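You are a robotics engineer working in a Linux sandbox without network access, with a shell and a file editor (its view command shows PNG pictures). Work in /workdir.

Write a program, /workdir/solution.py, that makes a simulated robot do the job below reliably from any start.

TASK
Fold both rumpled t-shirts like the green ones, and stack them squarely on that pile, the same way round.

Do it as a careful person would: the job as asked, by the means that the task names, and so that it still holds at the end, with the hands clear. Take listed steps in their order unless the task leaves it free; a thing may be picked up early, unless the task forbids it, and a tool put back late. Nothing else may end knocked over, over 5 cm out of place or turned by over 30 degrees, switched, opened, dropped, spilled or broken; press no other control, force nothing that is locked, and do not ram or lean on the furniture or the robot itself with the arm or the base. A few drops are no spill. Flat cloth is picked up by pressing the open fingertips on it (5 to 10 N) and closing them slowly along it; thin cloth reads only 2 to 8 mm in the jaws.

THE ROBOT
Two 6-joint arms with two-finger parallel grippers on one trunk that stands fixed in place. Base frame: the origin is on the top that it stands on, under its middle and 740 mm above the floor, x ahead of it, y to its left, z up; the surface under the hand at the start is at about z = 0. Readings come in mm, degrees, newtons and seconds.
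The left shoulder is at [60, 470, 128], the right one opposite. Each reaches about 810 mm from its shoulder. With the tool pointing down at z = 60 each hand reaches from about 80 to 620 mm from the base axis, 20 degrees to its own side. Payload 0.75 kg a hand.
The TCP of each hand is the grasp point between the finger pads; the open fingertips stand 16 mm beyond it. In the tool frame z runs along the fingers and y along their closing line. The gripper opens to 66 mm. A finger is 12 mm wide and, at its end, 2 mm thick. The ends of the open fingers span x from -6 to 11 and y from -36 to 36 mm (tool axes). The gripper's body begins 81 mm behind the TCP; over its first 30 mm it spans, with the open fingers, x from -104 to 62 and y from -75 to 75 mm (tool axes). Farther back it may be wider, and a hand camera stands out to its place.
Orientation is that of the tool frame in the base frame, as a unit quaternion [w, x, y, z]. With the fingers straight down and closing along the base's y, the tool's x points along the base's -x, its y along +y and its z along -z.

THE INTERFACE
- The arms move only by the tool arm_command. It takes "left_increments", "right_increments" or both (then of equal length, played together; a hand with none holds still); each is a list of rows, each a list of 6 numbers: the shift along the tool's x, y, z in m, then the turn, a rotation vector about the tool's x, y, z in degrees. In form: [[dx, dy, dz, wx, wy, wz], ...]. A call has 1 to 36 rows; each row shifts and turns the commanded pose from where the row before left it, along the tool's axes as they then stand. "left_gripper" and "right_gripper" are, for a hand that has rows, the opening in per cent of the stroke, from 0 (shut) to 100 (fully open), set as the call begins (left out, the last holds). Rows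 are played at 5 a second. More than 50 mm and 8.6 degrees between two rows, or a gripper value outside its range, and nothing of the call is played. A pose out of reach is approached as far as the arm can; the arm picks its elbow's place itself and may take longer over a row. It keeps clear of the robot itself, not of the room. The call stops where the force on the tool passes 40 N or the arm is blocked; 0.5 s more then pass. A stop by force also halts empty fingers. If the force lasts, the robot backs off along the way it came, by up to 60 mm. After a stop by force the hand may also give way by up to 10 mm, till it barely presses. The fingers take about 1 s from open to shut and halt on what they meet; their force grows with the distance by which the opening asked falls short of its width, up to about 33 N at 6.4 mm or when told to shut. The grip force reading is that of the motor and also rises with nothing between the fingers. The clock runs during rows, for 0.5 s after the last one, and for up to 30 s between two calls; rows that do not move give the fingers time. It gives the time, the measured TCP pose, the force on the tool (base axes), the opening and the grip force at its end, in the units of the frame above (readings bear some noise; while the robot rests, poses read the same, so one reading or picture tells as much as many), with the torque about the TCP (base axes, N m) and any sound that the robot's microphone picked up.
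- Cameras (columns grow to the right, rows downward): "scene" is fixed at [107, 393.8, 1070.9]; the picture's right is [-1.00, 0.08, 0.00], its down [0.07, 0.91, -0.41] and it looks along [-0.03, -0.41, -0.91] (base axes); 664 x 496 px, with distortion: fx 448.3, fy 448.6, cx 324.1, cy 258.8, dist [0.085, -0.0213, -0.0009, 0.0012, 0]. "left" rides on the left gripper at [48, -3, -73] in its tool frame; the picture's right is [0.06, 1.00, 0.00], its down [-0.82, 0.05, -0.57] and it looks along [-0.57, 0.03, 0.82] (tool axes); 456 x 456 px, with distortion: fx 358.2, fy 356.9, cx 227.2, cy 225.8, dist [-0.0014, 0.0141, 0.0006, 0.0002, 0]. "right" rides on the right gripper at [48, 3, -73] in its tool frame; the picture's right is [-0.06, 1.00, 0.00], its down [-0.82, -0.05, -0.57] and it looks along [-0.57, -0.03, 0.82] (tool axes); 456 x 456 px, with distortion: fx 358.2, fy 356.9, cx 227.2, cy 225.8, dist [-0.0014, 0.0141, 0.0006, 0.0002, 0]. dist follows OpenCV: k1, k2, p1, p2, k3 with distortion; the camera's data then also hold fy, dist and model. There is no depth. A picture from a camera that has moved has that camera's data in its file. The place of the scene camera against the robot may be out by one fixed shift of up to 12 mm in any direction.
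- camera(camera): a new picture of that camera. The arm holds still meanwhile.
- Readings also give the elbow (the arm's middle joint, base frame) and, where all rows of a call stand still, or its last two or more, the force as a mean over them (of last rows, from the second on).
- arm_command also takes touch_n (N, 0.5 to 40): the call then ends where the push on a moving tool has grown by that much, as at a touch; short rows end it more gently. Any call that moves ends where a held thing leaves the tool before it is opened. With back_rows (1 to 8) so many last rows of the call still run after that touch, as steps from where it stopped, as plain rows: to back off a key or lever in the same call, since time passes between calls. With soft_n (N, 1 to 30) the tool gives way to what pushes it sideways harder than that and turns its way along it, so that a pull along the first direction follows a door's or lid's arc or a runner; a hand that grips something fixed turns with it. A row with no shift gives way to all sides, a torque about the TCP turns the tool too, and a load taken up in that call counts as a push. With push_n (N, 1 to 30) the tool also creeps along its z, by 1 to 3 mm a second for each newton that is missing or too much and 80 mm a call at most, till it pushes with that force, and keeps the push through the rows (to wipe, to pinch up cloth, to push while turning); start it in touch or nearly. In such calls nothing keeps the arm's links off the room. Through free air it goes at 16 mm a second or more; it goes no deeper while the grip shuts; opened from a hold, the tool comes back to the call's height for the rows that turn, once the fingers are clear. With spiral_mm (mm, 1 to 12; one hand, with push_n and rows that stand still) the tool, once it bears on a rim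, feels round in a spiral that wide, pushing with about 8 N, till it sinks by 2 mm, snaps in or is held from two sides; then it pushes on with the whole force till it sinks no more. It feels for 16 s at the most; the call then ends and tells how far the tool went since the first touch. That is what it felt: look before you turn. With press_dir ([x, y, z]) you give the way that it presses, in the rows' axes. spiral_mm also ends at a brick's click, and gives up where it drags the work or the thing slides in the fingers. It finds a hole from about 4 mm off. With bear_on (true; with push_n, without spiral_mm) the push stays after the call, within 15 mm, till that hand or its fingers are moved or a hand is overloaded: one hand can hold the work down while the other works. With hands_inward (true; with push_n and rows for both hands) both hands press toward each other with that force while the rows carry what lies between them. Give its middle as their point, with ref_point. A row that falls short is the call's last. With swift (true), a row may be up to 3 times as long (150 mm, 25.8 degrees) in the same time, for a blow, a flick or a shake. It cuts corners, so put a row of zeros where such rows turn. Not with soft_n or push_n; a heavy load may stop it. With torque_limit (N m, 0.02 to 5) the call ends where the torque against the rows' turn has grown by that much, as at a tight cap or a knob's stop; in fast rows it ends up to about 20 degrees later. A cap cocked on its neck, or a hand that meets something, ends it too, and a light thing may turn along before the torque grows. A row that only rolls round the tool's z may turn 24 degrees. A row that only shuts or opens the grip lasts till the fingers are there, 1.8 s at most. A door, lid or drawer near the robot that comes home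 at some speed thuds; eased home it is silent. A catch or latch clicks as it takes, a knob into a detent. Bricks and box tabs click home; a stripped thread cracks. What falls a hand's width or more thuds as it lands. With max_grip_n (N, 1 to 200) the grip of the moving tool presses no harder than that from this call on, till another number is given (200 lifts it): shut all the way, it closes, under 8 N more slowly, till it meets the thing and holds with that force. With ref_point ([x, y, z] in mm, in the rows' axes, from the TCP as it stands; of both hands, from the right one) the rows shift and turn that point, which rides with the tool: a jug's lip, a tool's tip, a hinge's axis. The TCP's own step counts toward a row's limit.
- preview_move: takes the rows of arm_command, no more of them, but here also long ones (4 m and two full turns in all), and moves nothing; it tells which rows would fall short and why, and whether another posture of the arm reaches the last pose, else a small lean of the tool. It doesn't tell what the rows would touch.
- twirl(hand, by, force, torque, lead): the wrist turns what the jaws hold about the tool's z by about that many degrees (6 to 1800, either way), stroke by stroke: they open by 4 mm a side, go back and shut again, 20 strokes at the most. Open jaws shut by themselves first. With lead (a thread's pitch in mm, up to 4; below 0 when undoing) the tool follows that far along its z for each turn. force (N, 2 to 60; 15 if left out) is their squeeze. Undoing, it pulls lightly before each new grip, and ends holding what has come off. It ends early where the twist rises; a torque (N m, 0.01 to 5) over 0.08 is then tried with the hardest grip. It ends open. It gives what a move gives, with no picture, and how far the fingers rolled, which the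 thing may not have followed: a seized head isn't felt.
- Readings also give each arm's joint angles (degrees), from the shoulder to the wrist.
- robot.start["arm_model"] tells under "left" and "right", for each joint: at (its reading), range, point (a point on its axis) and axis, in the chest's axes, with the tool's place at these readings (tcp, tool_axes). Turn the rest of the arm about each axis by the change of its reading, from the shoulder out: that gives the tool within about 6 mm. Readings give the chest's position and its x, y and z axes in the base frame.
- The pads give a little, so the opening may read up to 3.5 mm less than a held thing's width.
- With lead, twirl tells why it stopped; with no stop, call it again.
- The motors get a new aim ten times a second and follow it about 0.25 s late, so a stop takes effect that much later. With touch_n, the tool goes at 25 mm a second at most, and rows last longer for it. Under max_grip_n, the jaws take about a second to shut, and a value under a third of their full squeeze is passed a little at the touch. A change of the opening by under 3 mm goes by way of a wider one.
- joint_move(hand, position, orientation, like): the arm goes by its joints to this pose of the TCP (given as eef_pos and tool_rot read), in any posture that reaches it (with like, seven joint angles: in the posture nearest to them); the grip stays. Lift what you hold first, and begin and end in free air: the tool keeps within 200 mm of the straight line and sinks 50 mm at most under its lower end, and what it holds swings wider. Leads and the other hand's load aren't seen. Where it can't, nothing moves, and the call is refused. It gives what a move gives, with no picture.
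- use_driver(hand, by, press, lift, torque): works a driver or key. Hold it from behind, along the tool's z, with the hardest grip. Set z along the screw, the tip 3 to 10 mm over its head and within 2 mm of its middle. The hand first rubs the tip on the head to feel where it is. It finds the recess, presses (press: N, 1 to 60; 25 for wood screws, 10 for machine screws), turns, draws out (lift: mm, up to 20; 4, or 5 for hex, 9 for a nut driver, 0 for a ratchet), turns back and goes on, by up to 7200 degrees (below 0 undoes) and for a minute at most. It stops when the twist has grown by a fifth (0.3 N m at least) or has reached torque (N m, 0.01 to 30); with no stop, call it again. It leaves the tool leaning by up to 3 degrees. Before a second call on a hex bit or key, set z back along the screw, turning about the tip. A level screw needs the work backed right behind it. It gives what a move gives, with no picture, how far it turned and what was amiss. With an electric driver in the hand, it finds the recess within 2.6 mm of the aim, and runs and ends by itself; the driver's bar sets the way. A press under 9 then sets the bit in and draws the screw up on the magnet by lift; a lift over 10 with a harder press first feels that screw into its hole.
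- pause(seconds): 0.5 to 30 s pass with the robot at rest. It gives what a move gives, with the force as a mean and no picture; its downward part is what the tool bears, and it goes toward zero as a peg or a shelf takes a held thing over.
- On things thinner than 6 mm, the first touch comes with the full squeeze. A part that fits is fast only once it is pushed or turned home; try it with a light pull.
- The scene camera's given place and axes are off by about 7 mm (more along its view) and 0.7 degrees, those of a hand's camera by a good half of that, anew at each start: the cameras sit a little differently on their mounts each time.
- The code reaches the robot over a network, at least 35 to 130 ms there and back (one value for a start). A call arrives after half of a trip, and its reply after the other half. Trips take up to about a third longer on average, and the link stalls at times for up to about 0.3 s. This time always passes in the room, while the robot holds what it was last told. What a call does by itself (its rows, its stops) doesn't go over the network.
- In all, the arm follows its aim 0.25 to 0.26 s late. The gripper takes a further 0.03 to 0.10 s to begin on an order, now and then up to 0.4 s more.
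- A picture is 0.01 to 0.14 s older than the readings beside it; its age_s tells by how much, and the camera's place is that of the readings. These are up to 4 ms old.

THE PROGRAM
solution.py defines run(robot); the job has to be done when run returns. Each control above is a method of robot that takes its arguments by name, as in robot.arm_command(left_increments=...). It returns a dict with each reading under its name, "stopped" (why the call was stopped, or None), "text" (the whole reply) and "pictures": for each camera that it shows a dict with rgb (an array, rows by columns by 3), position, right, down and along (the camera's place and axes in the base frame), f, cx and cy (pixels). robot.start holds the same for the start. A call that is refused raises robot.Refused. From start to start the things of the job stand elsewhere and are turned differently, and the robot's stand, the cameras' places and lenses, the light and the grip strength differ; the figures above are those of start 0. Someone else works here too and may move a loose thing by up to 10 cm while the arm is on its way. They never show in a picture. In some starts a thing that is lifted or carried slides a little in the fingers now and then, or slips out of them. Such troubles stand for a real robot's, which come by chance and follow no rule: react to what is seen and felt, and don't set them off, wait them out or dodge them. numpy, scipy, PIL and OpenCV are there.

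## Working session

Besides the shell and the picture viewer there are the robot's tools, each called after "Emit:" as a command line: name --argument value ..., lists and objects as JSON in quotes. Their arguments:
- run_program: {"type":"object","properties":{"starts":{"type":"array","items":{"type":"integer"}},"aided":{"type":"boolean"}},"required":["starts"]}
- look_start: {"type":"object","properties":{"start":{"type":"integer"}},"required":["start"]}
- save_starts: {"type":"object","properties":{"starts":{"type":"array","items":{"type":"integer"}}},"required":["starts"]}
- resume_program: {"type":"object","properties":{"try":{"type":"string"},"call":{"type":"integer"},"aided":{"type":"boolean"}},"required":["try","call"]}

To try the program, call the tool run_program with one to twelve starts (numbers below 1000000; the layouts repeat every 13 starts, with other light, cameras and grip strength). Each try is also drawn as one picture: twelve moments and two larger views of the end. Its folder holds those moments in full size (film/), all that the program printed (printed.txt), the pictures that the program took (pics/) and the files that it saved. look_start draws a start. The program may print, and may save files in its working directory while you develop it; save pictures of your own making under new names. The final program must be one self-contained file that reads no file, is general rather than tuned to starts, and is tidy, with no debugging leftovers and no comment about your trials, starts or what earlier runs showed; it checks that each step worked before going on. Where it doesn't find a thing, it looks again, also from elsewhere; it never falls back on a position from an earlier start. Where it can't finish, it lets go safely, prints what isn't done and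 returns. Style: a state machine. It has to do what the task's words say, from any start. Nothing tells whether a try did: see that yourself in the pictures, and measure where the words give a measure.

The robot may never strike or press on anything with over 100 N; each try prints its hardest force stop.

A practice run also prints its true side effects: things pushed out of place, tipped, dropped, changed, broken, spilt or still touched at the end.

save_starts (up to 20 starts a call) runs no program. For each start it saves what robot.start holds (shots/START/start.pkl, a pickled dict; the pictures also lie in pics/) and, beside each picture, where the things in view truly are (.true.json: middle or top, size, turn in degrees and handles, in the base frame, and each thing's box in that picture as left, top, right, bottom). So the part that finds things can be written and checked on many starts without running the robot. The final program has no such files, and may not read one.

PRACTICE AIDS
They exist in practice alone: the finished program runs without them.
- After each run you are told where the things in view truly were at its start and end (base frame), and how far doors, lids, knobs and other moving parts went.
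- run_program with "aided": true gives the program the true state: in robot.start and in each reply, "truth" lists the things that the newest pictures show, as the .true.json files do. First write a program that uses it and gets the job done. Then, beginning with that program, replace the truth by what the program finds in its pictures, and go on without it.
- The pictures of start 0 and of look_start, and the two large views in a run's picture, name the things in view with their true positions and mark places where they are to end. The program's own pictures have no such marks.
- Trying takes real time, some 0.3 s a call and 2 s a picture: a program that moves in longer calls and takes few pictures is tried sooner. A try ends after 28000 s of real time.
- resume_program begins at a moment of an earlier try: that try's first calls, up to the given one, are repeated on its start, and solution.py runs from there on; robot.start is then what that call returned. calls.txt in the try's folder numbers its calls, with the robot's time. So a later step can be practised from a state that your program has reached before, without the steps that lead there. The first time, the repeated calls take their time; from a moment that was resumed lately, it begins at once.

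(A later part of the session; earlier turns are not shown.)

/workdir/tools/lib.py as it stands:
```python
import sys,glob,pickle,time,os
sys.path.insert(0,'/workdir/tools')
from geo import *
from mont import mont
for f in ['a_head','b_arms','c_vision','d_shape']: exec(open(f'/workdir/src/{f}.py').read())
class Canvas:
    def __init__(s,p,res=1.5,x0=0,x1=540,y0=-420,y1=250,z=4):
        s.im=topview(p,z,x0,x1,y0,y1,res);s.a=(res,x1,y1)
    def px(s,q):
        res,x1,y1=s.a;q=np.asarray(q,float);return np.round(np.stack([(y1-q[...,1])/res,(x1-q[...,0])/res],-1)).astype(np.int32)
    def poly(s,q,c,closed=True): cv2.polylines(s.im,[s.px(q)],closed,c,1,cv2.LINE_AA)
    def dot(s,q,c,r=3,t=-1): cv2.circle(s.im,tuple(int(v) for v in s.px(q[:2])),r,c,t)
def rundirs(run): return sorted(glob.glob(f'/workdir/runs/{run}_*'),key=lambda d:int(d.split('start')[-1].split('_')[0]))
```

View /workdir/pics/m1.png

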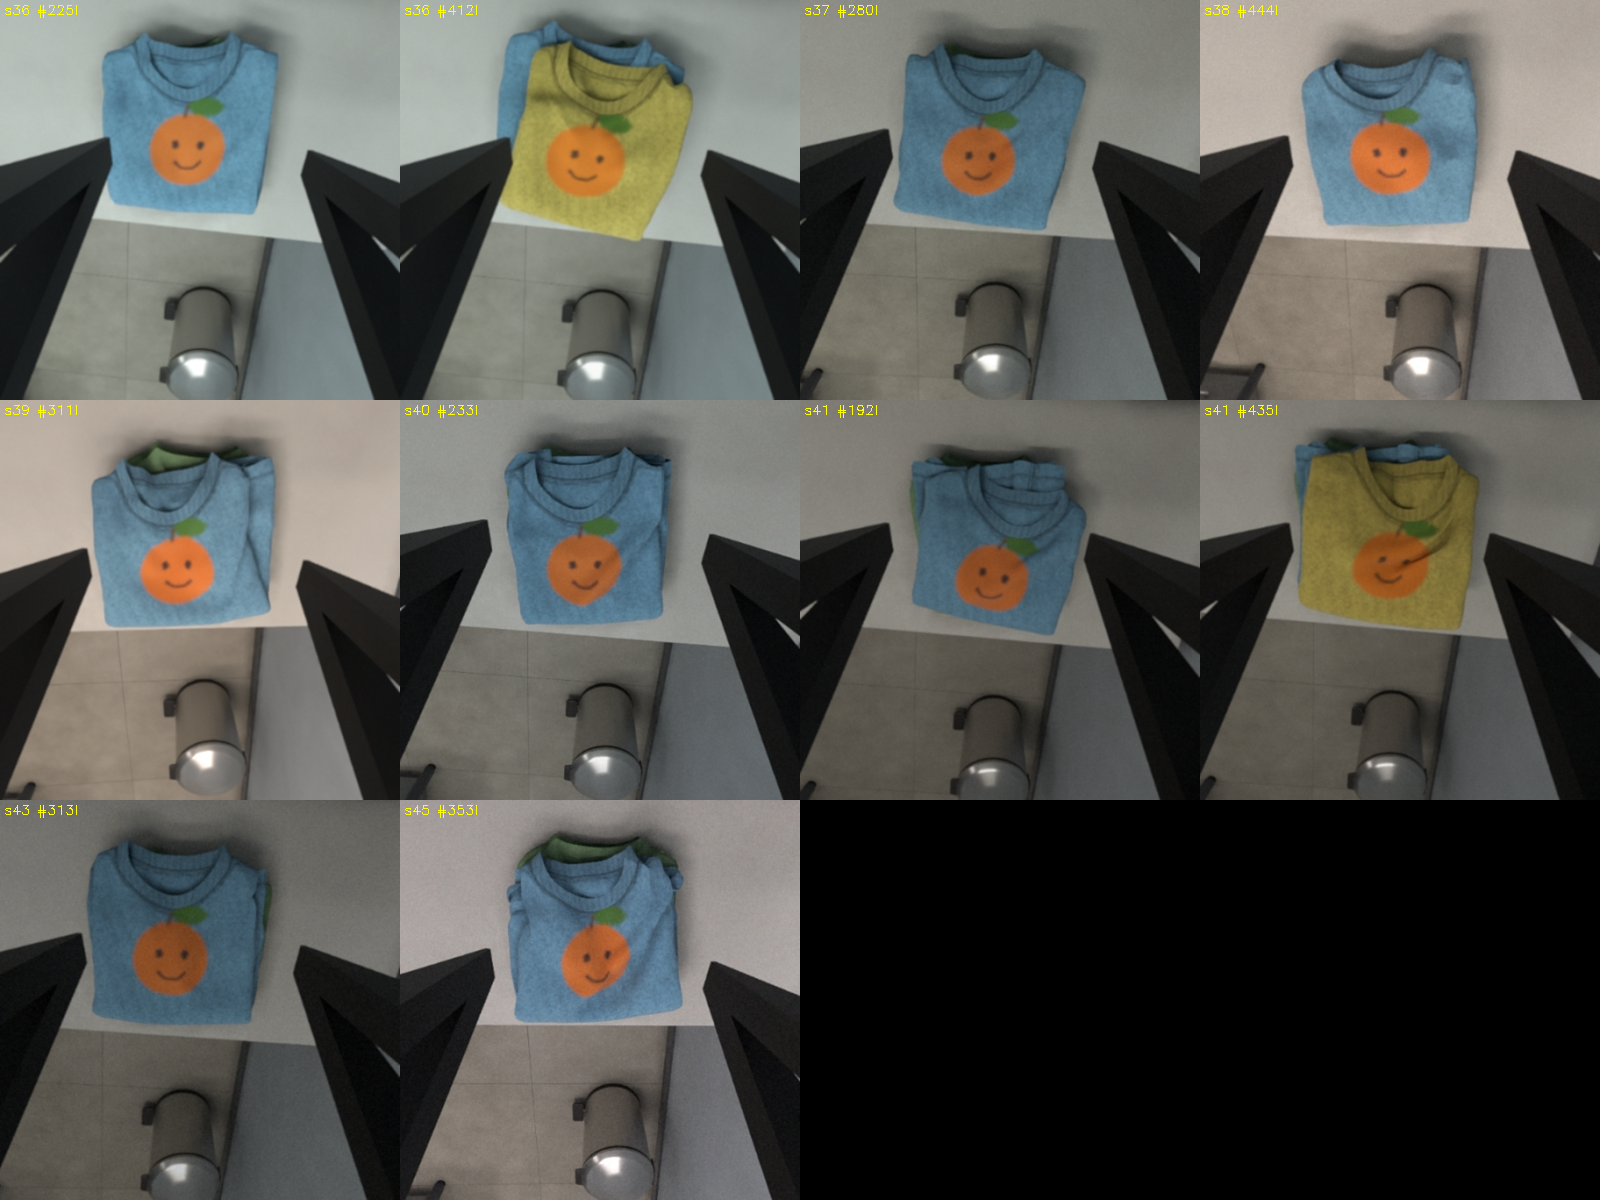

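```bash
cd /workdir; for s in 36 37 38 39 40 41 42 43 44 45 46 47; do grep -h "\] strip\|\] half\|\] packet" runs/016_start$s/log.txt | cut -c9-210 | sed "s/^/$s /"; done; cat tools/half.py; cat /tmp/m3.py
```

```text
36 strip [251.7, -3.0] 86.51 [378.1, 170.8] 10.34 0.99 [[86.1, 85.2, 82.1, 85.0, 86.6], [-84.3, -83.4, -86.7, -83.8, -84.1]]
36 strip [228.4, -111.6] 15.67 [381.6, 169.8] 10.0 0.99 [[86.3, 85.3, 84.0, 82.8, 86.4], [-86.0, -85.9, -84.4, -83.2, -84.8]]
36 half -190.66 199.79 14.0 drawn 165.37 -16.69 {'left': [158.0, 65.0], 'right': [159.0, -65.0]}
36 packet [287.2, -116.9] -165.29 [185.2, 180.6] 7.37 0.99 None
36 strip [252.7, -7.6] 86.1 [375.1, 165.6] 15.45 0.99 [[78.3, 81.7, 83.2, 84.1, 82.6], [-82.6, -81.1, -81.7, -81.9, -84.1]]
36 strip [231.0, -110.8] 15.76 [379.1, 161.9] 16.09 0.98 [[76.7, 80.5, 83.0, 82.1, 80.9], [-83.8, -79.9, -78.6, -78.6, -86.1]]
36 half -190.04 204.62 14.0 drawn 160.16 9.11 {'left': [160.0, 61.0], 'right': [156.0, -66.0]}
36 packet [272.7, -84.0] -157.89 [186.4, 166.3] 7.38 0.97 None
37 strip [228.8, 9.3] 85.21 [375.4, 179.1] 9.43 0.99 [[84.0, 88.6, 89.3, 89.9, 93.1], [-88.6, -90.4, -89.9, -89.0, -92.1]]
37 strip [233.3, -116.6] 16.76 [377.1, 178.1] 10.25 0.99 [[87.5, 90.3, 88.3, 87.5, 90.5], [-89.7, -88.6, -88.1, -87.8, -91.7]]
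37 half -188.12 197.78 16.14 drawn 161.16 4.95 {'left': [147.0, 70.0], 'right': [155.0, -70.0]}
37 packet [279.1, -96.6] -165.1 [185.4, 179.4] 9.34 0.98 None
37 packet [279.6, -101.7] -163.49 [187.3, 173.1] 10.56 0.97 None
38 strip [235.7, -21.6] 78.4 [380.5, 168.0] 11.83 0.99 [[85.5, 84.7, 82.0, 84.0, 84.3], [-80.8, -86.3, -84.7, -84.3, -82.0]]
38 strip [229.6, -109.6] 16.12 [382.2, 167.4] 12.75 0.98 [[85.4, 84.4, 83.6, 83.1, 82.9], [-82.4, -87.3, -84.6, -82.0, -80.3]]
38 half -191.39 202.85 14.0 drawn 151.8 12.13 {'left': [158.0, 63.0], 'right': [159.0, -60.0]}
38 packet [260.9, -85.7] -158.51 [183.1, 171.7] 9.5 0.98 None
39 strip [222.9, 26.4] 84.53 [369.3, 178.3] 15.57 0.98 [[89.7, 91.6, 91.0, 87.3, 80.7], [-91.0, -91.3, -89.3, -86.2, -86.5]]
39 strip [235.1, -112.9] 16.82 [374.0, 177.3] 12.18 0.98 [[87.9, 90.0, 89.7, 88.2, 80.9], [-91.8, -90.2, -88.1, -87.0, -86.7]]
39 half -186.19 198.16 14.66 drawn 158.81 -2.8 {'left': [151.0, 63.0], 'right': [158.0, -66.0]}
39 packet [287.8, -102.2] -167.83 [181.6, 190.3] 4.86 0.98 None
39 strip [233.9, 1.4] 89.52 [370.8, 183.5] 11.83 0.99 [[86.6, 91.2, 91.9, 94.6, 91.1], [-89.5, -92.8, -94.1, -91.5, -91.0]]
40 strip [245.6, -2.5] 85.35 [376.6, 157.0] 10.64 0.99 [[79.2, 81.4, 77.7, 76.6, 75.5], [-79.9, -81.4, -78.9, -76.4, -73.5]]
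40 strip [230.0, -112.8] 16.41 [377.4, 156.9] 12.3 0.99 [[79.3, 80.9, 79.1, 77.1, 75.5], [-80.9, -79.9, -78.9, -77.9, -75.3]]
40 strip [239.4, -112.0] 15.94 [375.9, 157.8] 10.61 0.98 [[79.5, 81.7, 78.9, 78.1, 75.6], [-81.2, -80.4, -79.3, -77.7, -72.7]]
40 half -186.21 197.57 17.75 drawn 148.9 9.56 {'left': [152.0, 57.0], 'right': [160.0, -56.0]}
40 packet [274.6, -87.8] -159.18 [183.4, 166.0] 6.59 0.98 None
40 strip [241.5, -6.2] 84.47 [368.2, 167.7] 12.18 0.98 [[70.7, 86.6, 89.9, 81.9, 77.3], [-86.5, -84.4, -84.6, -81.5, -83.5]]
40 strip [232.4, -113.2] 17.3 [374.6, 168.1] 12.73 0.98 [[73.4, 87.6, 88.6, 82.0, 78.0], [-86.7, -84.5, -83.4, -82.5, -83.9]]
40 half -187.07 199.03 15.43 drawn 152.88 -3.25 {'left': [158.0, 58.0], 'right': [155.0, -64.0]}
40 packet [275.5, -102.5] -159.9 [182.1, 180.3] 5.12 0.97 does not show its front in the middle
41 strip [252.3, -14.5] 83.12 [378.1, 167.9] 10.67 0.98 [[83.6, 83.8, 84.9, 84.3, 83.6], [-75.6, -84.2, -86.2, -84.4, -83.9]]
41 strip [234.7, -113.0] 16.46 [380.5, 165.3] 11.06 0.99 [[83.0, 83.2, 84.1, 81.7, 81.8], [-79.6, -85.2, -83.7, -82.0, -81.4]]
41 half -190.85 200.3 14.0 drawn 163.21 -4.93 {'left': [163.0, 62.0], 'right': [155.0, -64.0]}
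41 packet [286.7, -104.0] -169.25 [192.9, 171.6] 4.73 0.99 None
41 strip [246.4, -11.7] 86.63 [374.2, 174.9] 9.27 0.97 [[79.2, 86.0, 88.7, 89.1, 88.9], [-77.1, -84.4, -89.6, -87.2, -91.6]]
41 strip [232.8, -112.2] 15.95 [377.1, 172.4] 11.52 0.97 [[77.1, 84.5, 86.7, 87.5, 88.1], [-81.7, -84.2, -87.5, -87.2, -90.2]]
41 half -189.95 199.06 14.5 drawn 165.66 14.31 {'left': [156.0, 69.0], 'right': [147.0, -69.0]}
41 packet [290.5, -79.7] -165.74 [184.0, 172.8] 4.44 0.97 None
42 strip [243.0, 4.0] 86.43 [376.7, 180.6] 10.06 0.99 [[91.0, 88.2, 87.4, 90.4, 94.1], [-85.2, -90.3, -90.9, -92.3, -90.5]]
42 strip [229.2, -115.5] 14.73 [379.8, 179.0] 10.07 0.99 [[89.0, 90.5, 89.1, 88.1, 90.7], [-85.6, -90.4, -90.5, -90.9, -88.2]]
42 half -189.5 198.97 14.0 drawn 162.47 -6.51 {'left': [155.0, 71.0], 'right': [151.0, -70.0]}
42 packet [282.3, -106.6] -163.99 [181.2, 179.8] 8.12 0.99 does not show its front in the middle
42 strip [242.8, 15.6] 83.31 [372.1, 179.9] 11.92 0.98 [[88.4, 90.5, 91.9, 89.0, 89.8], [-78.8, -90.8, -92.1, -90.5, -85.8]]
42 strip [229.6, -112.3] 14.91 [376.9, 175.9] 10.8 0.98 [[86.6, 88.8, 88.4, 86.3, 87.3], [-85.2, -88.9, -90.0, -88.8, -83.0]]
42 half -187.77 198.23 15.28 drawn 164.91 -7.66 {'left': [152.0, 68.0], 'right': [154.0, -65.0]}
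42 packet [286.9, -100.9] -166.35 [182.7, 180.9] 8.48 0.99 does not show its front in the middle
43 strip [233.2, -2.9] 78.79 [379.2, 179.8] 10.96 0.98 [[94.2, 92.1, 89.6, 88.7, 85.5], [-93.3, -93.4, -90.0, -86.6, -83.6]]
43 strip [230.9, -116.1] 16.26 [382.7, 176.6] 11.51 0.99 [[91.1, 89.0, 88.3, 87.0, 82.9], [-92.4, -91.2, -88.3, -85.2, -85.5]]
43 half -191.27 201.85 14.0 drawn 159.36 3.19 {'left': [159.0, 64.0], 'right': [156.0, -66.0]}
43 packet [280.6, -93.2] -164.17 [184.3, 191.0] 4.29 0.99 None
44 strip [257.3, 23.0] 83.2 [365.1, 165.9] 17.71 0.95 [[87.3, 84.7, 82.2, 74.9, 64.6], [-92.0, -88.5, -81.7, -78.2, -71.1]]
44 strip [242.2, -108.0] 16.53 [376.1, 163.6] 13.77 0.96 [[88.2, 86.6, 81.6, 76.7, 68.1], [-93.4, -86.8, -80.4, -75.8, -72.6]]
44 half -186.95 198.15 15.69 drawn 148.86 -23.8 {'left': [165.0, 49.0], 'right': [156.0, -55.0]}
44 packet [289.2, -117.3] -168.25 [189.2, 176.9] 4.21 0.99 does not show its front in the middle
44 strip [259.2, 13.2] 92.46 [369.3, 177.4] 9.3 0.98 [[88.0, 92.6, 91.2, 86.0, 81.4], [-92.1, -91.6, -88.9, -84.5, -83.0]]
44 strip [236.8, -111.3] 18.12 [374.9, 176.9] 8.99 0.98 [[89.8, 91.5, 91.3, 86.1, 82.6], [-90.5, -91.9, -89.6, -84.1, -83.1]]
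44 strip [256.2, -102.1] 19.11 [374.0, 178.3] 11.05 0.97 [[89.3, 92.2, 90.0, 87.1, 83.2], [-92.2, -92.5, -90.3, -84.3, -80.6]]
44 half -187.99 197.07 15.73 drawn 152.43 -3.15 {'left': [153.0, 64.0], 'right': [144.0, -64.0]}
44 packet [301.9, -83.2] -159.64 [173.9, 186.6] 7.6 0.98 does not show its front in the middle
45 strip [244.9, 21.2] 85.48 [370.9, 183.3] 13.48 0.97 [[88.8, 94.8, 93.5, 91.8, 86.1], [-90.2, -91.9, -91.7, -91.1, -86.7]]
45 strip [226.3, -113.2] 16.69 [375.3, 178.6] 14.53 0.97 [[88.8, 92.4, 91.1, 89.2, 85.7], [-92.3, -90.5, -88.6, -88.6, -85.7]]
45 half -189.24 201.16 14.0 drawn 156.51 -6.33 {'left': [155.0, 64.0], 'right': [154.0, -67.0]}
45 packet [279.9, -101.5] -164.2 [182.6, 184.8] 4.95 0.97 None
46 strip [234.2, 3.2] 80.83 [381.4, 178.0] 14.17 0.98 [[80.4, 90.5, 87.8, 90.7, 89.7], [-86.3, -90.3, -89.4, -85.6, -94.7]]
46 strip [233.3, -117.3] 15.22 [387.5, 175.8] 13.53 0.98 [[83.4, 88.5, 87.0, 88.6, 88.8], [-88.4, -88.5, -85.3, -84.5, -95.0]]
46 half -192.6 206.26 14.0 drawn 161.2 -7.04 {'left': [164.0, 69.0], 'right': [152.0, -73.0]}
46 packet [286.5, -112.2] -168.04 [197.1, 187.9] 5.05 0.97 None
47 strip [236.3, -7.2] 83.83 [373.8, 163.3] 9.47 0.98 [[73.7, 78.4, 83.0, 85.4, 83.9], [-77.8, -81.1, -80.4, -82.0, -86.8]]
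47 strip [233.8, -115.1] 15.98 [376.5, 162.0] 10.04 0.98 [[73.9, 78.5, 82.1, 82.8, 82.2], [-78.5, -80.8, -78.9, -80.9, -85.3]]
47 half -187.95 197.28 14.0 drawn 157.21 2.93 {'left': [155.0, 62.0], 'right': [151.0, -66.0]}
47 packet [281.3, -92.9] -161.19 [177.8, 168.2] 8.7 0.99 does not show its front in the middle
exec(open('/workdir/tools/lib.py').read())
import re
run=sys.argv[1];only=eval(sys.argv[2]);ims=[];lab=[]
for d in rundirs(run):
    st=int(d.split('start')[-1].split('_')[0])
    if st not in only: continue
    for l in open(d+'/log.txt'):
        m=re.search(r'#(\d+) pic scene',l)
        if m: last=int(m[1])
        nums=lambda:[float(x) for x in re.findall(r'-?\d+\.?\d*',l[8:])]
        if '] strip' in l: v=nums();F=Frame(v[:2],v[2]);n0=last
        if '] half' in l: h=nums();n1=last
        if '] packet' in l and n1:
            hem,neck,ov,drawn,mid=h[:5]
            for n in (n0,n1,last):
                r=pickle.load(open(f'{d}/rec/{n:03d}_scene.pkl','rb'));c=Canvas(r['pictures']['scene'],res=1.3,x0=20,x1=500,y0=-260,y1=70,z=8)
                if n==n0: c.dot(F.place(h[5:7]),(0,0,255));c.dot(F.place(h[7:9]),(0,0,255))
                else:
                    c.poly(F.place([[hem+drawn+150,mid+88],[hem+drawn,mid+88],[hem+drawn,mid-88],[hem+drawn+150,mid-88]]),(0,255,255),False)
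                    for a,b in (h[5:7],h[7:9]): c.dot(F.place((drawn+hem-ov+neck-a,mid+b)),(0,0,255))
                ims.append(c.im);lab.append(f'    s{st} #{n}')
            n1=None
mont(ims,'/workdir/pics/m1.png',6,1,lab)
import sys;sys.path.insert(0,'/workdir/tools')
from mock import *
G,r,J,go=setup(7,13)
fs=sorted(glob.glob('/workdir/runs/007_start7/rec/*scene.pkl'));r.load(fs[0])
for s in 'survey measure_pile next_shirt'.split(): go(s)
J.pile.block=G['Block'](G['filled']([np.array([[256,208],[444,208],[444,380],[256,380]])]),180);J.pile.offset*=0;J.pile.top=float(sys.argv[1]) if len(sys.argv)>1 else 36;J.flaw=lambda *a:None;J.pile.follow=lambda b:0
B=G['Frame']((222,-197),85)
for F in (G['Frame']((440,-47),182),G['Frame']((65,-55),0),B):
  for up in (0,1):
    r.load(fs[0]);r.draw(F.place(G['PATTERN']),(150,140,40));J.shirt.colour=J.waiting[0].colour;go('assess')
    if up: J.sight.printed[200:220,300:320]=True
    go('spread');os.system('grep "] pinch " log.txt|tail -1')
F=B
r.load(fs[0]);r.draw(F.place(G['PATTERN']),(150,140,40));go('assess');go('fold_side')
r.load(fs[0]);r.draw(F.place(np.maximum(G['PATTERN'],[-9,-88])),(150,140,40));go('fold_side')
S=np.array([[0,90],[365,90],[385,50],[385,-50],[365,-90],[0,-90]])
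r.load(fs[0]);r.draw(F.place(S),(150,140,40));go('swing_strip')
r.load(fs[0]);r.draw(J.shirt.frame.place(S-[190,0]),(150,140,40));go('fold_in_half')
r.load(fs[0]);r.draw(J.shirt.frame.place([[-150,88],[42,88],[42,-88],[-150,-88]]),(150,140,40));go('stack')
J.shirt.colour=G['GREEN'];go('check_stack')
J.setbacks.append((J.stack,G['Setback']('x')));J.arms.stay(['left'],jaws={'left':0});go('recover')
print(len(list(J.hands.hand_views())))
go('finish')
```

```bash
cd /workdir; for s in 38 39 46 43 45; do grep -h "STATE\|\] open?\|\] spread hold\|\] pinch \|\] lie\|SETB" runs/016_start$s/log.txt | cut -c9-200 | grep -v "STATE assess" | awk '/fold_side/{exit} {print}' | tail -n +8 | sed "s/^/$s /"; done; grep -h "\] pile \[" runs/016_start*/log.txt | cut -c9-150;  grep -h "other side" runs/016_start*/log.txt | cut -c9-150
```

```text
38 pinch {'left': [317.0, 57.0, 22.0, -102.0, 0.0, 0.0]} 223.81
38 open? 0.53 [275.0, 121.2] -97.65 print 3568.0 collar 171.63 widths [185.3, 246.9, 141.2] lengths [228.2, 395.8] sleeves [1.0, -14.5]
38 STATE open_out
38 lie 0.86 hems [[206.0, -260.0], [312.0, -206.0]] [[402.0, -20.0], [332.0, 102.0]]
38 pinch {'left': [319.0, -164.0, 22.0, -56.0, 39.0, 8.0], 'right': [218.0, -226.0, 22.0, 124.0, 8.0, 18.0]} 18.79
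38 open? 0.77 [96.9, -29.9] 0.74 print 4176.0 collar 36.97 widths [256.0, 264.1, 300.1] lengths [345.1, 365.1] sleeves [14.4, 39.7]
38 STATE open_out
38 lie 0.89 hems [[98.0, 92.0], [86.0, -158.0]] [None, [380.0, -208.0]]
38 pinch {'left': [142.0, 123.0, 22.0, -41.0, 0.0, 0.0], 'right': [123.0, -122.0, 22.0, 27.0, 0.0, 0.0]} 74.77
38 open? 0.93 [93.9, -51.5] 5.11 print 4224.0 collar 30.85 widths [282.8, 281.2, 283.0] lengths [383.4, 382.7] sleeves [22.9, 77.5]
38 STATE spread
38 spread hold 134.0 95.11 -5.0 [222.0, -217.6]
38 pinch {'left': [423.0, 151.0, 22.0, -85.0, -2.0, -2.0], 'right': [454.0, -128.0, 22.0, 95.0, -2.0, 2.0]} 49.09
38 open? 0.78 [267.5, -176.2] 89.23 print 0.0 collar -11.02 widths [286.1, 284.1, 282.1] lengths [313.0, 311.1] sleeves [61.4, 3.0]
38 STATE open_out
38 lie 0.87 hems [[124.0, -174.0], [402.0, -178.0]] [[66.0, 118.0], [408.0, 146.0]]
38 pinch {'left': [159.0, -122.0, 22.0, -142.0, 10.0, -18.0], 'right': [408.0, -138.0, 22.0, 124.0, 0.0, 0.0]} 78.25
38 SETBACK Setback('the cloth slipped from the left hand')
38 STATE recover
38 STATE unfurl
38 pinch {'right': [416.0, -104.0, 22.0, 17.0, 0.0, 0.0]} 307.13
38 pinch {'left': [171.0, -46.0, 22.0, -43.0, 0.0, 0.0]} 87.36
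38 pinch {'right': [186.0, -86.0, 22.0, 96.0, 0.0, 0.0]} 112.27
38 pinch {'left': [245.0, 28.0, 22.0, -76.0, 0.0, 0.0]} 143.76
38 open? 0.51 [305.4, -182.8] 107.98 print 0.0 collar 267.51 widths [201.8, 208.1, 144.2] lengths [323.2, 298.6] sleeves [-6.9, -16.0]
38 STATE open_out
38 lie 0.89 hems [[302.0, 148.0], [244.0, 178.0]] [[366.0, -150.0], [406.0, -78.0]]
38 pinch {'left': [311.0, 177.0, 22.0, -137.0, 0.0, 0.0], 'right': [369.0, -112.0, 22.0, -35.0, 0.0, 0.0]} 146.29
38 open? 0.49 [233.9, -230.4] 81.61 print 1112.0 collar -3.34 widths [147.1, 162.9, 216.7] lengths [59.2, 146.4] sleeves [17.2, 5.4]
38 STATE open_out
38 lie 0.67 hems [None, None] [[122.0, -206.0], [418.0, 8.0]]
38 pinch {'left': [420.0, 40.0, 22.0, 32.0, 0.0, 0.0], 'right': [152.0, -171.0, 22.0, 19.0, 0.0, 0.0]} 130.78
38 open? 0.73 [420.0, -77.4] 175.09 print 0.0 collar -29.54 widths [287.2, 291.5, 289.5] lengths [290.0, 292.1] sleeves [32.9, 80.8]
38 STATE open_out
38 lie 0.84 hems [[400.0, -210.0], [426.0, 66.0]] [[106.0, -228.0], [162.0, 170.0]]
38 pinch {'left': [428.0, 95.0, 22.0, 35.0, 0.0, 0.0], 'right': [403.0, -170.0, 22.0, -45.0, 0.0, 0.0]} 118.08
38 open? 0.95 [84.7, -97.8] 9.75 print 4496.0 collar 36.18 widths [277.8, 286.1, 290.7] lengths [386.6, 394.6] sleeves [80.6, 50.3]
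38 STATE spread
38 spread hold 134.0 99.75 -5.0 [222.0, -216.4]
38 pinch {'left': [410.0, 129.0, 22.0, -80.0, -2.0, -2.0], 'right': [456.0, -146.0, 22.0, 100.0, -3.0, 1.0]} 46.84
38 open? 0.77 [261.6, -181.8] 91.59 print 0.0 collar -15.99 widths [278.1, 284.2, 284.2] lengths [320.0, 284.2] sleeves [40.7, 39.0]
38 STATE open_out
38 lie 0.91 hems [[122.0, -186.0], [396.0, -146.0]] [[70.0, 110.0], [430.0, 120.0]]
38 pinch {'left': [400.0, -97.0, 22.0, -35.0, 27.0, 12.0], 'right': [146.0, -145.0, 22.0, 46.0, 0.0, 0.0]} 51.59
38 open? 0.86 [84.9, -63.0] 7.85 print 4428.0 collar 26.64 widths [272.9, 280.9, 282.0] lengths [335.5, 372.4] sleeves [21.3, 62.2]
38 STATE spread
38 spread hold 130.36 97.85 -5.0 [222.0, -217.0]
38 pinch {'left': [403.0, 147.0, 22.0, -82.0, -2.0, -2.0], 'right': [442.0, -122.0, 22.0, 98.0, -2.0, 2.0]} 39.52
38 open? 0.81 [245.4, -188.1] 85.62 print 0.0 collar -6.26 widths [278.9, 286.4, 281.0] lengths [316.9, 301.0] sleeves [66.5, 41.1]
38 STATE open_out
38 lie 0.89 hems [[100.0, -176.0], [380.0, -170.0]] [[60.0, 124.0], [452.0, 90.0]]
38 STATE unfurl
38 pinch {'right': [122.0, -140.0, 22.0, 51.0, 0.0, 0.0]} 84.35
38 pinch {'left': [386.0, 81.0, 22.0, -113.0, 0.0, 0.0]} 283.68
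38 open? 0.57 [232.0, 176.3] -84.99 print 0.0 collar -19.54 widths [185.0, 160.6, 204.6] lengths [95.7, 22.7] sleeves [-7.1, -35.9]
38 STATE open_out
38 lie 0.91 hems [[162.0, -242.0], [394.0, -108.0]] [None, [324.0, 176.0]]
38 pinch {'left': [400.0, -66.0, 22.0, -33.0, 18.0, 8.0], 'right': [182.0, -199.0, 22.0, 57.0, 0.0, 0.0]} 51.9
38 open? 0.82 [95.8, -42.3] 6.25 print 4284.0 collar 20.43 widths [271.7, 273.9, 330.4] lengths [332.5, 348.6] sleeves [32.3, 66.6]
38 STATE spread
38 spread hold 118.0 96.25 -5.0 [222.0, -217.0]
38 pinch {'left': [413.0, 146.0, 22.0, -84.0, -2.0, -2.0], 'right': [434.0, -99.0, 22.0, 96.0, 4.0, 10.0]} 36.65
38 open? 0.87 [258.9, -190.4] 87.87 print 0.0 collar 21.46 widths [256.2, 282.1, 286.4] lengths [373.3, 323.6] sleeves [67.6, 32.5]
38 STATE spread
38 spread hold 134.0 177.87 175.0 [222.0, -217.3]
38 pinch {'left': [166.0, 180.0, 22.0, -2.0, 3.0, -1.0], 'right': [417.0, 155.0, 22.0, 43.0, 47.0, -18.0]} 24.68
38 open? 0.92 [200.6, -205.0] 79.98 print 0.0 collar 30.23 widths [278.5, 286.1, 291.6] lengths [384.2, 380.7] sleeves [54.8, 49.2]
39 pinch {'left': [138.0, 206.0, 22.0, -34.0, 0.0, 0.0]} 145.6
39 pinch {'right': [268.0, -123.0, 22.0, 112.0, 0.0, 0.0]} 191.86
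39 pinch {'left': [203.0, 88.0, 22.0, -92.0, 0.0, 0.0]} 125.34
39 open? 0.67 [441.1, 8.7] -172.57 print 0.0 collar -5.87 widths [292.5, 294.2, 296.2] lengths [277.0, 272.8] sleeves [91.5, 74.0]
39 STATE open_out
39 lie 0.87 hems [[448.0, -130.0], [408.0, 152.0]] [[184.0, -262.0], [178.0, 194.0]]
39 pinch {'left': [407.0, 129.0, 22.0, -126.0, 0.0, 0.0], 'right': [445.0, -131.0, 22.0, -33.0, 0.0, 0.0]} 107.69
39 open? 0.88 [74.2, -68.7] 6.42 print 4104.0 collar 32.12 widths [273.4, 276.3, 277.8] lengths [385.5, 384.6] sleeves [27.2, 26.3]
39 STATE spread
39 spread hold 150.0 96.42 -5.0 [234.0, -196.1]
39 pinch {'left': [386.0, 107.0, 22.0, -84.0, -2.0, -2.0], 'right': [431.0, -189.0, 22.0, 96.0, -3.0, 2.0]} 67.57
39 open? 0.78 [265.6, -170.0] 92.34 print 0.0 collar -15.1 widths [282.3, 290.3, 290.4] lengths [311.4, 311.6] sleeves [22.8, 40.9]
39 STATE open_out
39 lie 0.85 hems [[130.0, -170.0], [404.0, -164.0]] [None, [438.0, 140.0]]
39 pinch {'left': [148.0, -169.0, 22.0, -114.0, 25.0, -16.0], 'right': [404.0, -162.0, 22.0, -43.0, 0.0, 0.0]} 82.1
39 open? 0.9 [76.5, -21.5] -5.21 print 0.0 collar 40.95 widths [275.4, 281.2, 285.2] lengths [391.0, 382.8] sleeves [42.8, 47.5]
39 STATE spread
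39 spread hold 150.0 84.79 175.0 [234.0, -195.6]
39 pinch {'left': [424.0, 87.0, 22.0, -95.0, -2.0, -2.0], 'right': [398.0, -209.0, 22.0, 85.0, -2.0, 2.0]} 65.27
39 SETBACK Blocked('stopped in row 13 (left hand): the force on the tool passed its limit at 40 N (the readings are from after the stop); the commanded pose is now the measured one')
39 STATE recover
39 SETBACK Blocked('stopped in row 5 (right hand): the force on the tool passed its limit at 45 N (the readings are from after the stop); the commanded pose is now the measured one')
39 STATE recover
39 STATE unfurl
39 pinch {'right': [397.0, -237.0, 22.0, 96.0, 0.0, 0.0]} 356.93
39 pinch {'left': [206.0, 13.0, 22.0, -46.0, 0.0, 0.0]} 119.78
39 pinch {'right': [332.0, -97.0, 22.0, -1.0, 0.0, 0.0]} 250.38
39 open? 0.62 [338.3, 94.1] -111.02 print 0.0 collar 104.09 widths [298.2, 269.7, 239.2] lengths [314.3, 386.6] sleeves [-12.6, 42.2]
39 STATE open_out
39 lie 0.93 hems [None, [172.0, 174.0]] [[182.0, -250.0], [454.0, 52.0]]
39 pinch {'left': [446.0, 33.0, 22.0, 13.0, 5.0, 9.0], 'right': [190.0, -247.0, 22.0, 101.0, 0.0, 0.0]} 191.2
39 open? 0.71 [423.3, -61.8] 178.54 print 0.0 collar -3.83 widths [288.1, 290.0, 286.1] lengths [280.2, 282.1] sleeves [53.3, 64.8]
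39 STATE open_out
39 lie 0.89 hems [[408.0, -202.0], [418.0, 78.0]] [[102.0, -236.0], [150.0, 154.0]]
39 pinch {'left': [414.0, 57.0, 22.0, -139.0, 0.0, 0.0], 'right': [408.0, -199.0, 22.0, -47.0, 0.0, 0.0]} 102.47
39 open? 0.84 [105.9, -64.4] -3.78 print 0.0 collar 34.68 widths [276.6, 276.5, 284.6] lengths [361.6, 357.8] sleeves [23.1, 37.3]
39 STATE spread
39 spread hold 118.73 86.22 175.0 [222.0, -196.7]
39 pinch {'left': [448.0, 22.0, 22.0, -79.0, 7.0, -8.0], 'right': [427.0, -213.0, 22.0, 86.0, -2.0, 2.0]} 31.45
39 open? 0.9 [193.6, -154.2] 79.65 print 0.0 collar 31.07 widths [283.9, 281.7, 283.5] lengths [370.5, 367.7] sleeves [29.8, 76.0]
46 pinch {'left': [147.0, 124.0, 22.0, -51.0, 0.0, 0.0]} 89.56
46 pinch {'right': [346.0, -65.0, 22.0, 104.0, 0.0, 0.0]} 255.06
46 pinch {'left': [109.0, 37.0, 22.0, -23.0, 0.0, 0.0]} 35.1
46 open? 0.64 [337.3, -177.2] 103.0 print 4308.0 collar 105.84 widths [299.2, 270.1, 247.8] lengths [409.8, 315.0] sleeves [41.3, -9.0]
46 STATE open_out
46 lie 0.88 hems [[168.0, -256.0], None] [[454.0, -156.0], [158.0, 198.0]]
46 pinch {'left': [156.0, 181.0, 22.0, -47.0, 0.0, 0.0], 'right': [438.0, -146.0, 22.0, -45.0, 0.0, 0.0]} 136.86
46 open? 0.74 [435.8, -78.3] 177.15 print 668.0 collar -1.78 widths [290.4, 294.5, 296.6] lengths [290.5, 289.0] sleeves [92.2, 90.2]
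46 STATE open_out
46 lie 0.91 hems [[426.0, -220.0], [434.0, 62.0]] [[142.0, -300.0], [156.0, 170.0]]
46 pinch {'left': [410.0, 50.0, 22.0, 39.0, 0.0, 0.0], 'right': [406.0, -208.0, 22.0, -42.0, 0.0, 0.0]} 110.63
46 open? 0.92 [81.8, -49.8] -4.18 print 4728.0 collar 36.93 widths [281.0, 285.0, 291.1] lengths [392.6, 392.0] sleeves [53.0, 34.5]
46 STATE spread
46 spread hold 134.0 85.82 -5.0 [222.0, -201.1]
46 pinch {'left': [417.0, 59.0, 22.0, -94.0, -2.0, -2.0], 'right': [408.0, -206.0, 22.0, 86.0, -2.0, 2.0]} 33.48
46 open? 0.82 [265.4, -174.3] 91.98 print 0.0 collar -10.62 widths [284.4, 294.4, 298.4] lengths [307.7, 314.9] sleeves [57.5, 62.8]
46 STATE open_out
46 lie 0.93 hems [[132.0, -170.0], [412.0, -158.0]] [[56.0, 112.0], [456.0, 142.0]]
46 pinch {'left': [127.0, -161.0, 22.0, -130.0, 21.0, -22.0], 'right': [392.0, -147.0, 22.0, -28.0, 0.0, 0.0]} 80.74
46 open? 0.89 [103.4, -57.4] -4.51 print 0.0 collar 36.05 widths [276.9, 285.5, 289.2] lengths [385.6, 371.5] sleeves [57.2, 53.8]
46 STATE spread
46 STATE open_out
46 lie 0.91 hems [[98.0, -194.0], [100.0, 74.0]] [[384.0, -278.0], [412.0, 120.0]]
46 pinch {'left': [98.0, 58.0, 22.0, -32.0, 0.0, 0.0], 'right': [101.0, -189.0, 22.0, 43.0, 0.0, 0.0]} 22.09
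46 open? 0.91 [89.2, -66.8] -2.59 print 0.0 collar 35.49 widths [280.5, 276.5, 280.5] lengths [380.1, 383.0] sleeves [55.1, 49.7]
46 STATE spread
46 STATE open_out
46 lie 0.92 hems [[94.0, -212.0], [106.0, 72.0]] [[388.0, -274.0], [410.0, 118.0]]
46 STATE unfurl
46 pinch {'right': [102.0, -196.0, 22.0, 56.0, 0.0, 0.0]} 126.19
46 pinch {'left': [268.0, 64.0, 22.0, -77.0, 0.0, 0.0]} 172.38
46 pinch {'right': [236.0, -155.0, 22.0, 104.0, 0.0, 0.0]} 179.24
46 open? 0.59 [298.0, -217.5] 96.15 print 0.0 collar 108.64 widths [247.4, 235.9, 229.9] lengths [433.1, 297.7] sleeves [-13.0, -19.3]
46 STATE open_out
46 lie 0.9 hems [[214.0, -274.0], None] [[414.0, -204.0], [174.0, 190.0]]
46 pinch {'left': [168.0, 171.0, 22.0, -69.0, 0.0, 0.0], 'right': [396.0, -189.0, 22.0, -44.0, 0.0, 0.0]} 142.65
46 open? 0.74 [434.3, -56.7] -179.28 print 0.0 collar -2.96 widths [292.0, 298.1, 298.0] lengths [289.1, 283.1] sleeves [93.6, 90.4]
46 STATE open_out
46 lie 0.92 hems [[436.0, -198.0], [424.0, 84.0]] [[144.0, -296.0], [148.0, 174.0]]
46 pinch {'left': [398.0, 71.0, 22.0, -139.0, 0.0, 0.0], 'right': [416.0, -185.0, 22.0, -34.0, 0.0, 0.0]} 105.11
46 open? 0.94 [94.2, -48.5] -6.42 print 0.0 collar 36.55 widths [278.9, 290.0, 294.2] lengths [391.5, 399.9] sleeves [88.8, 43.5]
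46 STATE spread
46 STATE open_out
46 lie 0.9 hems [[76.0, -186.0], [118.0, 92.0]] [None, [410.0, 150.0]]
46 pinch {'left': [112.0, 72.0, 22.0, -60.0, 0.0, 0.0], 'right': [93.0, -167.0, 22.0, 40.0, 0.0, 0.0]} 30.37
46 open? 0.92 [86.8, -21.9] -1.15 print 0.0 collar 35.48 widths [292.1, 294.1, 298.2] lengths [391.7, 398.5] sleeves [52.4, 43.8]
46 STATE spread
46 STATE open_out
46 lie 0.91 hems [[82.0, -168.0], [92.0, 120.0]] [None, [410.0, 168.0]]
46 pinch {'left': [91.0, 104.0, 22.0, -43.0, 0.0, 0.0], 'right': [99.0, -146.0, 22.0, 45.0, 0.0, 0.0]} 34.68
46 open? 0.93 [108.9, -60.8] 1.9 print 0.0 collar 37.59 widths [284.3, 286.2, 288.1] lengths [395.9, 387.0] sleeves [40.4, 54.9]
46 STATE spread
46 STATE open_out
46 lie 0.91 hems [[116.0, -208.0], [102.0, 78.0]] [[428.0, -248.0], [424.0, 132.0]]
46 STATE unfurl
46 pinch {'right': [127.0, -190.0, 22.0, 52.0, 0.0, 0.0]} 129.47
46 pinch {'left': [218.0, 68.0, 22.0, -39.0, 0.0, 0.0]} 137.67
46 pinch {'right': [254.0, -132.0, 22.0, 85.0, 0.0, 0.0]} 188.1
46 open? 0.6 [342.8, -166.4] 105.18 print 0.0 collar 112.17 widths [281.5, 254.7, 233.5] lengths [421.1, 300.4] sleeves [36.8, -16.9]
46 STATE open_out
46 lie 0.91 hems [[184.0, -266.0], None] [[454.0, -138.0], [186.0, 196.0]]
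46 pinch {'left': [183.0, 178.0, 22.0, -56.0, 0.0, 0.0], 'right': [435.0, -123.0, 22.0, -38.0, 0.0, 0.0]} 153.55
46 open? 0.73 [422.1, -27.6] -178.0 print 0.0 collar 4.65 widths [294.4, 294.4, 294.4] lengths [293.5, 289.0] sleeves [95.0, 65.3]
46 STATE open_out
46 lie 0.79 hems [[410.0, 116.0], [424.0, -174.0]] [[146.0, 172.0], [158.0, -276.0]]
46 pinch {'left': [385.0, 102.0, 22.0, -137.0, 0.0, 0.0], 'right': [405.0, -159.0, 22.0, -38.0, 0.0, 0.0]} 114.26
46 open? 0.91 [92.7, -42.6] -8.16 print 0.0 collar 37.58 widths [295.9, 296.1, 295.0] lengths [400.5, 395.4] sleeves [62.6, 39.7]
46 STATE spread
46 STATE open_out
46 lie 0.91 hems [[74.0, -188.0], [114.0, 98.0]] [[390.0, -270.0], [442.0, 116.0]]
46 pinch {'left': [111.0, 80.0, 22.0, -49.0, 0.0, 0.0], 'right': [93.0, -169.0, 22.0, 38.0, 0.0, 0.0]} 33.82
46 SETBACK Blocked('stopped in row 4 (left hand): the held thing left the tool; the commanded pose is now the measured one')
46 STATE recover
46 open? 0.89 [82.1, -60.3] -5.79 print 0.0 collar 29.76 widths [263.5, 277.6, 299.1] lengths [383.8, 390.3] sleeves [62.7, 45.0]
46 STATE spread
46 spread hold 129.95 84.21 175.0 [222.0, -201.0]
46 pinch {'left': [418.0, 32.0, 22.0, -96.0, 5.0, -9.0], 'right': [381.0, -218.0, 22.0, 84.0, -2.0, 2.0]} 43.48
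46 open? 0.95 [201.2, -179.8] 80.0 print 0.0 collar 32.8 widths [288.4, 293.3, 295.7] lengths [377.2, 386.3] sleeves [82.5, 46.1]
43 pinch {'left': [144.0, 194.0, 22.0, -40.0, 0.0, 0.0]} 138.94
43 pinch {'right': [257.0, -91.0, 22.0, 87.0, 0.0, 0.0]} 172.66
43 pinch {'left': [253.0, 75.0, 22.0, -77.0, 0.0, 0.0]} 161.11
43 open? 0.45 [106.4, 114.3] -47.91 print 0.0 collar -40.88 widths [55.3, 199.4, 256.1] lengths [172.2, 118.0] sleeves [-20.2, 56.7]
43 STATE open_out
43 lie 0.81 hems [[368.0, -8.0], [176.0, 192.0]] [[178.0, -264.0], [368.0, -8.0]]
43 pinch {'left': [178.0, 170.0, 22.0, -75.0, 0.0, 0.0], 'right': [345.0, -4.0, 22.0, -4.0, 0.0, 0.0]} 68.25
43 open? 0.65 [72.0, -75.7] 5.11 print 0.0 collar -7.88 widths [297.7, 279.6, 249.2] lengths [292.5, 321.8] sleeves [18.5, -5.5]
43 STATE open_out
43 lie 0.82 hems [None, None] [[420.0, -172.0], [78.0, 88.0]]
43 pinch {'left': [81.0, 69.0, 22.0, -68.0, 9.0, 3.0], 'right': [403.0, -159.0, 22.0, -35.0, 0.0, 0.0]} 21.83
43 STATE unfurl
43 pinch {'left': [144.0, 150.0, 22.0, -61.0, 0.0, 0.0]} 107.89
43 pinch {'right': [261.0, -120.0, 22.0, 118.0, 0.0, 0.0]} 177.9
43 pinch {'left': [144.0, 56.0, 22.0, -41.0, 0.0, 0.0]} 60.49
43 open? 0.62 [320.3, 120.4] -97.94 print 4360.0 collar 105.53 widths [274.9, 256.8, 235.0] lengths [313.4, 415.5] sleeves [-13.4, 12.8]
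43 STATE open_out
43 lie 0.9 hems [None, [176.0, 200.0]] [[172.0, -264.0], [442.0, 104.0]]
43 pinch {'left': [428.0, 86.0, 22.0, -136.0, 0.0, 0.0], 'right': [175.0, -245.0, 22.0, 53.0, 0.0, 0.0]} 185.94
43 open? 0.72 [424.6, -59.3] 176.58 print 0.0 collar -2.53 widths [294.9, 298.9, 298.5] lengths [281.4, 286.0] sleeves [91.5, 88.6]
43 STATE open_out
43 lie 0.88 hems [[408.0, -200.0], [430.0, 84.0]] [[138.0, -278.0], [148.0, 190.0]]
43 pinch {'left': [414.0, 69.0, 22.0, 33.0, 0.0, 0.0], 'right': [392.0, -186.0, 22.0, -41.0, 0.0, 0.0]} 104.05
43 open? 0.89 [101.2, -48.5] 3.28 print 4540.0 collar 34.41 widths [280.8, 292.7, 338.5] lengths [364.5, 373.3] sleeves [83.8, 89.6]
43 STATE spread
43 spread hold 130.36 93.28 -5.0 [222.0, -197.4]
43 pinch {'left': [408.0, 93.0, 22.0, -87.0, -2.0, -2.0], 'right': [428.0, -158.0, 22.0, 93.0, -2.0, 2.0]} 20.0
43 open? 0.81 [241.9, -150.0] 88.57 print 0.0 collar -8.15 widths [288.2, 290.1, 290.2] lengths [307.9, 304.3] sleeves [80.9, 55.4]
43 STATE open_out
43 lie 0.93 hems [[104.0, -140.0], [386.0, -142.0]] [[24.0, 130.0], [444.0, 138.0]]
43 pinch {'left': [112.0, -130.0, 22.0, -137.0, 12.0, -16.0], 'right': [368.0, -128.0, 22.0, -40.0, 0.0, 0.0]} 72.06
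43 open? 0.85 [99.2, -62.3] -2.09 print 0.0 collar 28.76 widths [272.4, 282.5, 286.3] lengths [371.2, 357.5] sleeves [43.3, 37.7]
43 STATE spread
43 spread hold 118.0 87.91 175.0 [222.0, -197.8]
43 pinch {'left': [423.0, 38.0, 22.0, -92.0, 5.0, -9.0], 'right': [408.0, -187.0, 22.0, 88.0, 4.0, 9.0]} 36.11
43 open? 0.91 [207.5, -181.2] 80.72 print 0.0 collar 29.16 widths [286.7, 290.3, 295.3] lengths [367.7, 376.7] sleeves [72.7, 34.8]
45 pinch {'left': [211.0, 72.0, 22.0, -75.0, 0.0, 0.0]} 119.76
45 STATE unfurl
45 pinch {'right': [172.0, -260.0, 22.0, 64.0, 0.0, 0.0]} 217.89
45 pinch {'left': [199.0, 73.0, 22.0, -73.0, 0.0, 0.0]} 109.4
45 STATE unfurl
45 pinch {'right': [190.0, -264.0, 22.0, 38.0, 0.0, 0.0]} 222.16
45 pinch {'left': [212.0, 70.0, 22.0, -88.0, 0.0, 0.0]} 123.02
45 STATE unfurl
45 pinch {'right': [190.0, -258.0, 22.0, 25.0, 0.0, 0.0]} 218.82
45 SETBACK Blocked('stopped in row 3 (right hand): the force on the tool passed its limit at 48 N (the readings are from after the stop); the commanded pose is now the measured one')
45 STATE recover
45 STATE unfurl
45 pinch {'left': [170.0, 155.0, 22.0, -86.0, 0.0, 0.0]} 141.07
45 pinch {'right': [256.0, -140.0, 22.0, 89.0, 0.0, 0.0]} 197.02
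45 STATE unfurl
45 pinch {'left': [172.0, 167.0, 22.0, -87.0, 0.0, 0.0]} 144.99
45 pinch {'right': [251.0, -128.0, 22.0, 93.0, 0.0, 0.0]} 188.08
45 pinch {'left': [185.0, 60.0, 22.0, -70.0, 0.0, 0.0]} 91.51
45 open? 0.59 [332.8, 112.0] -104.06 print 2520.0 collar 109.65 widths [286.2, 256.6, 229.9] lengths [309.5, 416.6] sleeves [-17.1, 33.3]
45 STATE open_out
45 lie 0.93 hems [None, [176.0, 198.0]] [[196.0, -262.0], [448.0, 84.0]]
45 pinch {'left': [432.0, 60.0, 22.0, 37.0, 0.0, 0.0], 'right': [203.0, -263.0, 22.0, 80.0, 0.0, 0.0]} 210.41
45 open? 0.71 [427.5, -84.5] 174.19 print 676.0 collar -1.73 widths [288.2, 287.6, 284.0] lengths [267.8, 280.5] sleeves [82.5, 81.3]
45 STATE open_out
45 lie 0.93 hems [[396.0, -224.0], [434.0, 56.0]] [[134.0, -282.0], [168.0, 168.0]]
45 pinch {'left': [420.0, 31.0, 22.0, 36.0, 0.0, 0.0], 'right': [389.0, -226.0, 22.0, -48.0, 0.0, 0.0]} 113.08
45 open? 0.84 [84.7, -29.8] 2.21 print 4396.0 collar 34.98 widths [282.5, 284.5, 344.3] lengths [347.5, 355.4] sleeves [41.3, 76.9]
45 STATE spread
45 spread hold 118.0 92.21 -5.0 [222.0, -195.0]
45 pinch {'left': [389.0, 84.0, 22.0, -88.0, -2.0, -2.0], 'right': [407.0, -151.0, 22.0, 92.0, 4.0, 10.0]} 26.29
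45 open? 0.78 [272.6, -138.8] 91.51 print 0.0 collar 0.11 widths [280.3, 286.1, 284.3] lengths [308.3, 306.1] sleeves [51.5, 33.0]
45 STATE open_out
45 lie 0.83 hems [[416.0, -120.0], [136.0, -128.0]] [None, [70.0, 136.0]]
45 pinch {'left': [144.0, -139.0, 22.0, -127.0, 14.0, -14.0], 'right': [405.0, -126.0, 22.0, -32.0, 0.0, 0.0]} 92.91
45 open? 0.84 [85.4, -26.6] -5.92 print 0.0 collar 38.09 widths [266.1, 279.4, 285.2] lengths [361.9, 357.9] sleeves [40.5, 46.9]
45 STATE spread
45 spread hold 118.0 84.08 175.0 [222.0, -195.0]
45 pinch {'left': [418.0, 40.0, 22.0, -96.0, -2.0, -2.0], 'right': [388.0, -193.0, 22.0, 84.0, 5.0, 9.0]} 25.32
45 open? 0.88 [224.6, -159.8] 84.12 print 0.0 collar 43.6 widths [273.6, 281.8, 283.8] lengths [365.2, 372.1] sleeves [74.9, 39.5]
pile [353.4, 304.5] 177.71 [189.1, 171.3] top 36.06 off [-4.4, -8.9] near [370.8, 305.1] map [354.6, 298.9] [-17.4, -1.3]
pile [350.7, 296.9] 178.89 [188.0, 172.7] top 35.75 off [2.8, 3.5] near [368.2, 299.5] map [389.7, 325.9] [-17.4, -2.9]
pile [348.9, 313.8] -177.93 [185.2, 168.2] top 36.67 off [4.6, -21.0] near [366.7, 314.1] map [358.3, 277.2] [-17.8, 0.3]
pile [347.1, 289.7] -176.66 [186.5, 171.9] top 38.07 off [2.0, 7.4] near [364.4, 294.2] map [356.6, 304.3] [-17.5, -3.6]
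pile [350.3, 304.5] 178.56 [187.8, 171.9] top 35.88 off [3.4, -5.4] near [368.0, 305.7] map None [-17.7, -1.6]
pile [355.3, 296.0] 178.23 [188.8, 171.9] top 35.77 off [-9.8, 2.2] near [371.3, 297.8] map [367.8, 293.1] [-15.9, -2.4]
pile [349.6, 296.2] 178.86 [187.6, 173.1] top 35.97 off [6.2, 4.7] near [367.2, 298.7] map [391.9, 311.4] [-17.6, -2.8]
pile [351.7, 290.4] 177.38 [187.6, 172.9] top 36.17 off [-2.5, 14.6] near [368.6, 293.5] map [369.9, 302.5] [-16.7, -3.8]
pile [358.3, 308.2] 178.82 [187.4, 167.7] top 36.76 off [-10.6, -23.3] near [373.9, 307.4] map [377.0, 300.8] [-15.7, 0.5]
pile [353.8, 291.8] -176.92 [188.9, 171.9] top 36.17 off [-4.1, -0.6] near [369.9, 295.3] map [370.1, 307.6] [-16.3, -2.6]
pile [353.2, 288.0] -178.37 [188.5, 172.1] top 37.06 off [-3.0, 6.1] near [369.4, 291.9] map [379.3, 296.9] [-16.3, -3.4]
pile [359.2, 291.6] 179.07 [186.2, 168.8] top 35.67 off [-10.1, 0.7] near [374.7, 293.3] map [370.3, 295.9] [-15.5, -1.9]
other side [78.9, 85.9, 88.9, 95.8]
other side [74.3, 79.5, 82.6, 91.8]
other side [83.0, 85.6, 88.3, 92.9]
other side [76.3, 84.7, 86.3, 89.3]
other side [90.6, 87.4, 81.4, 77.4]
other side [79.1, 85.9, 84.7, 85.5]
other side [82.8, 82.0, 77.6, 72.6]
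other side [75.9, 74.6, 73.9, 74.8]
other side [70.5, 84.0, 87.5, 87.5]
other side [67.4, 84.0, 88.7, 95.3]
other side [83.5, 94.9, 96.2, 97.6]
other side [87.8, 94.8, 95.5, 92.3]
other side [69.3, 79.5, 81.8, 88.0]
other side [90.4, 95.1, 93.6, 93.2]
other side [90.9, 83.6, 78.2, 72.9]
other side [88.1, 91.9, 91.3, 87.3]
other side [84.5, 87.2, 87.5, 87.9]
other side [85.8, 94.8, 97.1, 100.5]
other side [71.7, 78.9, 84.0, 95.2]
```

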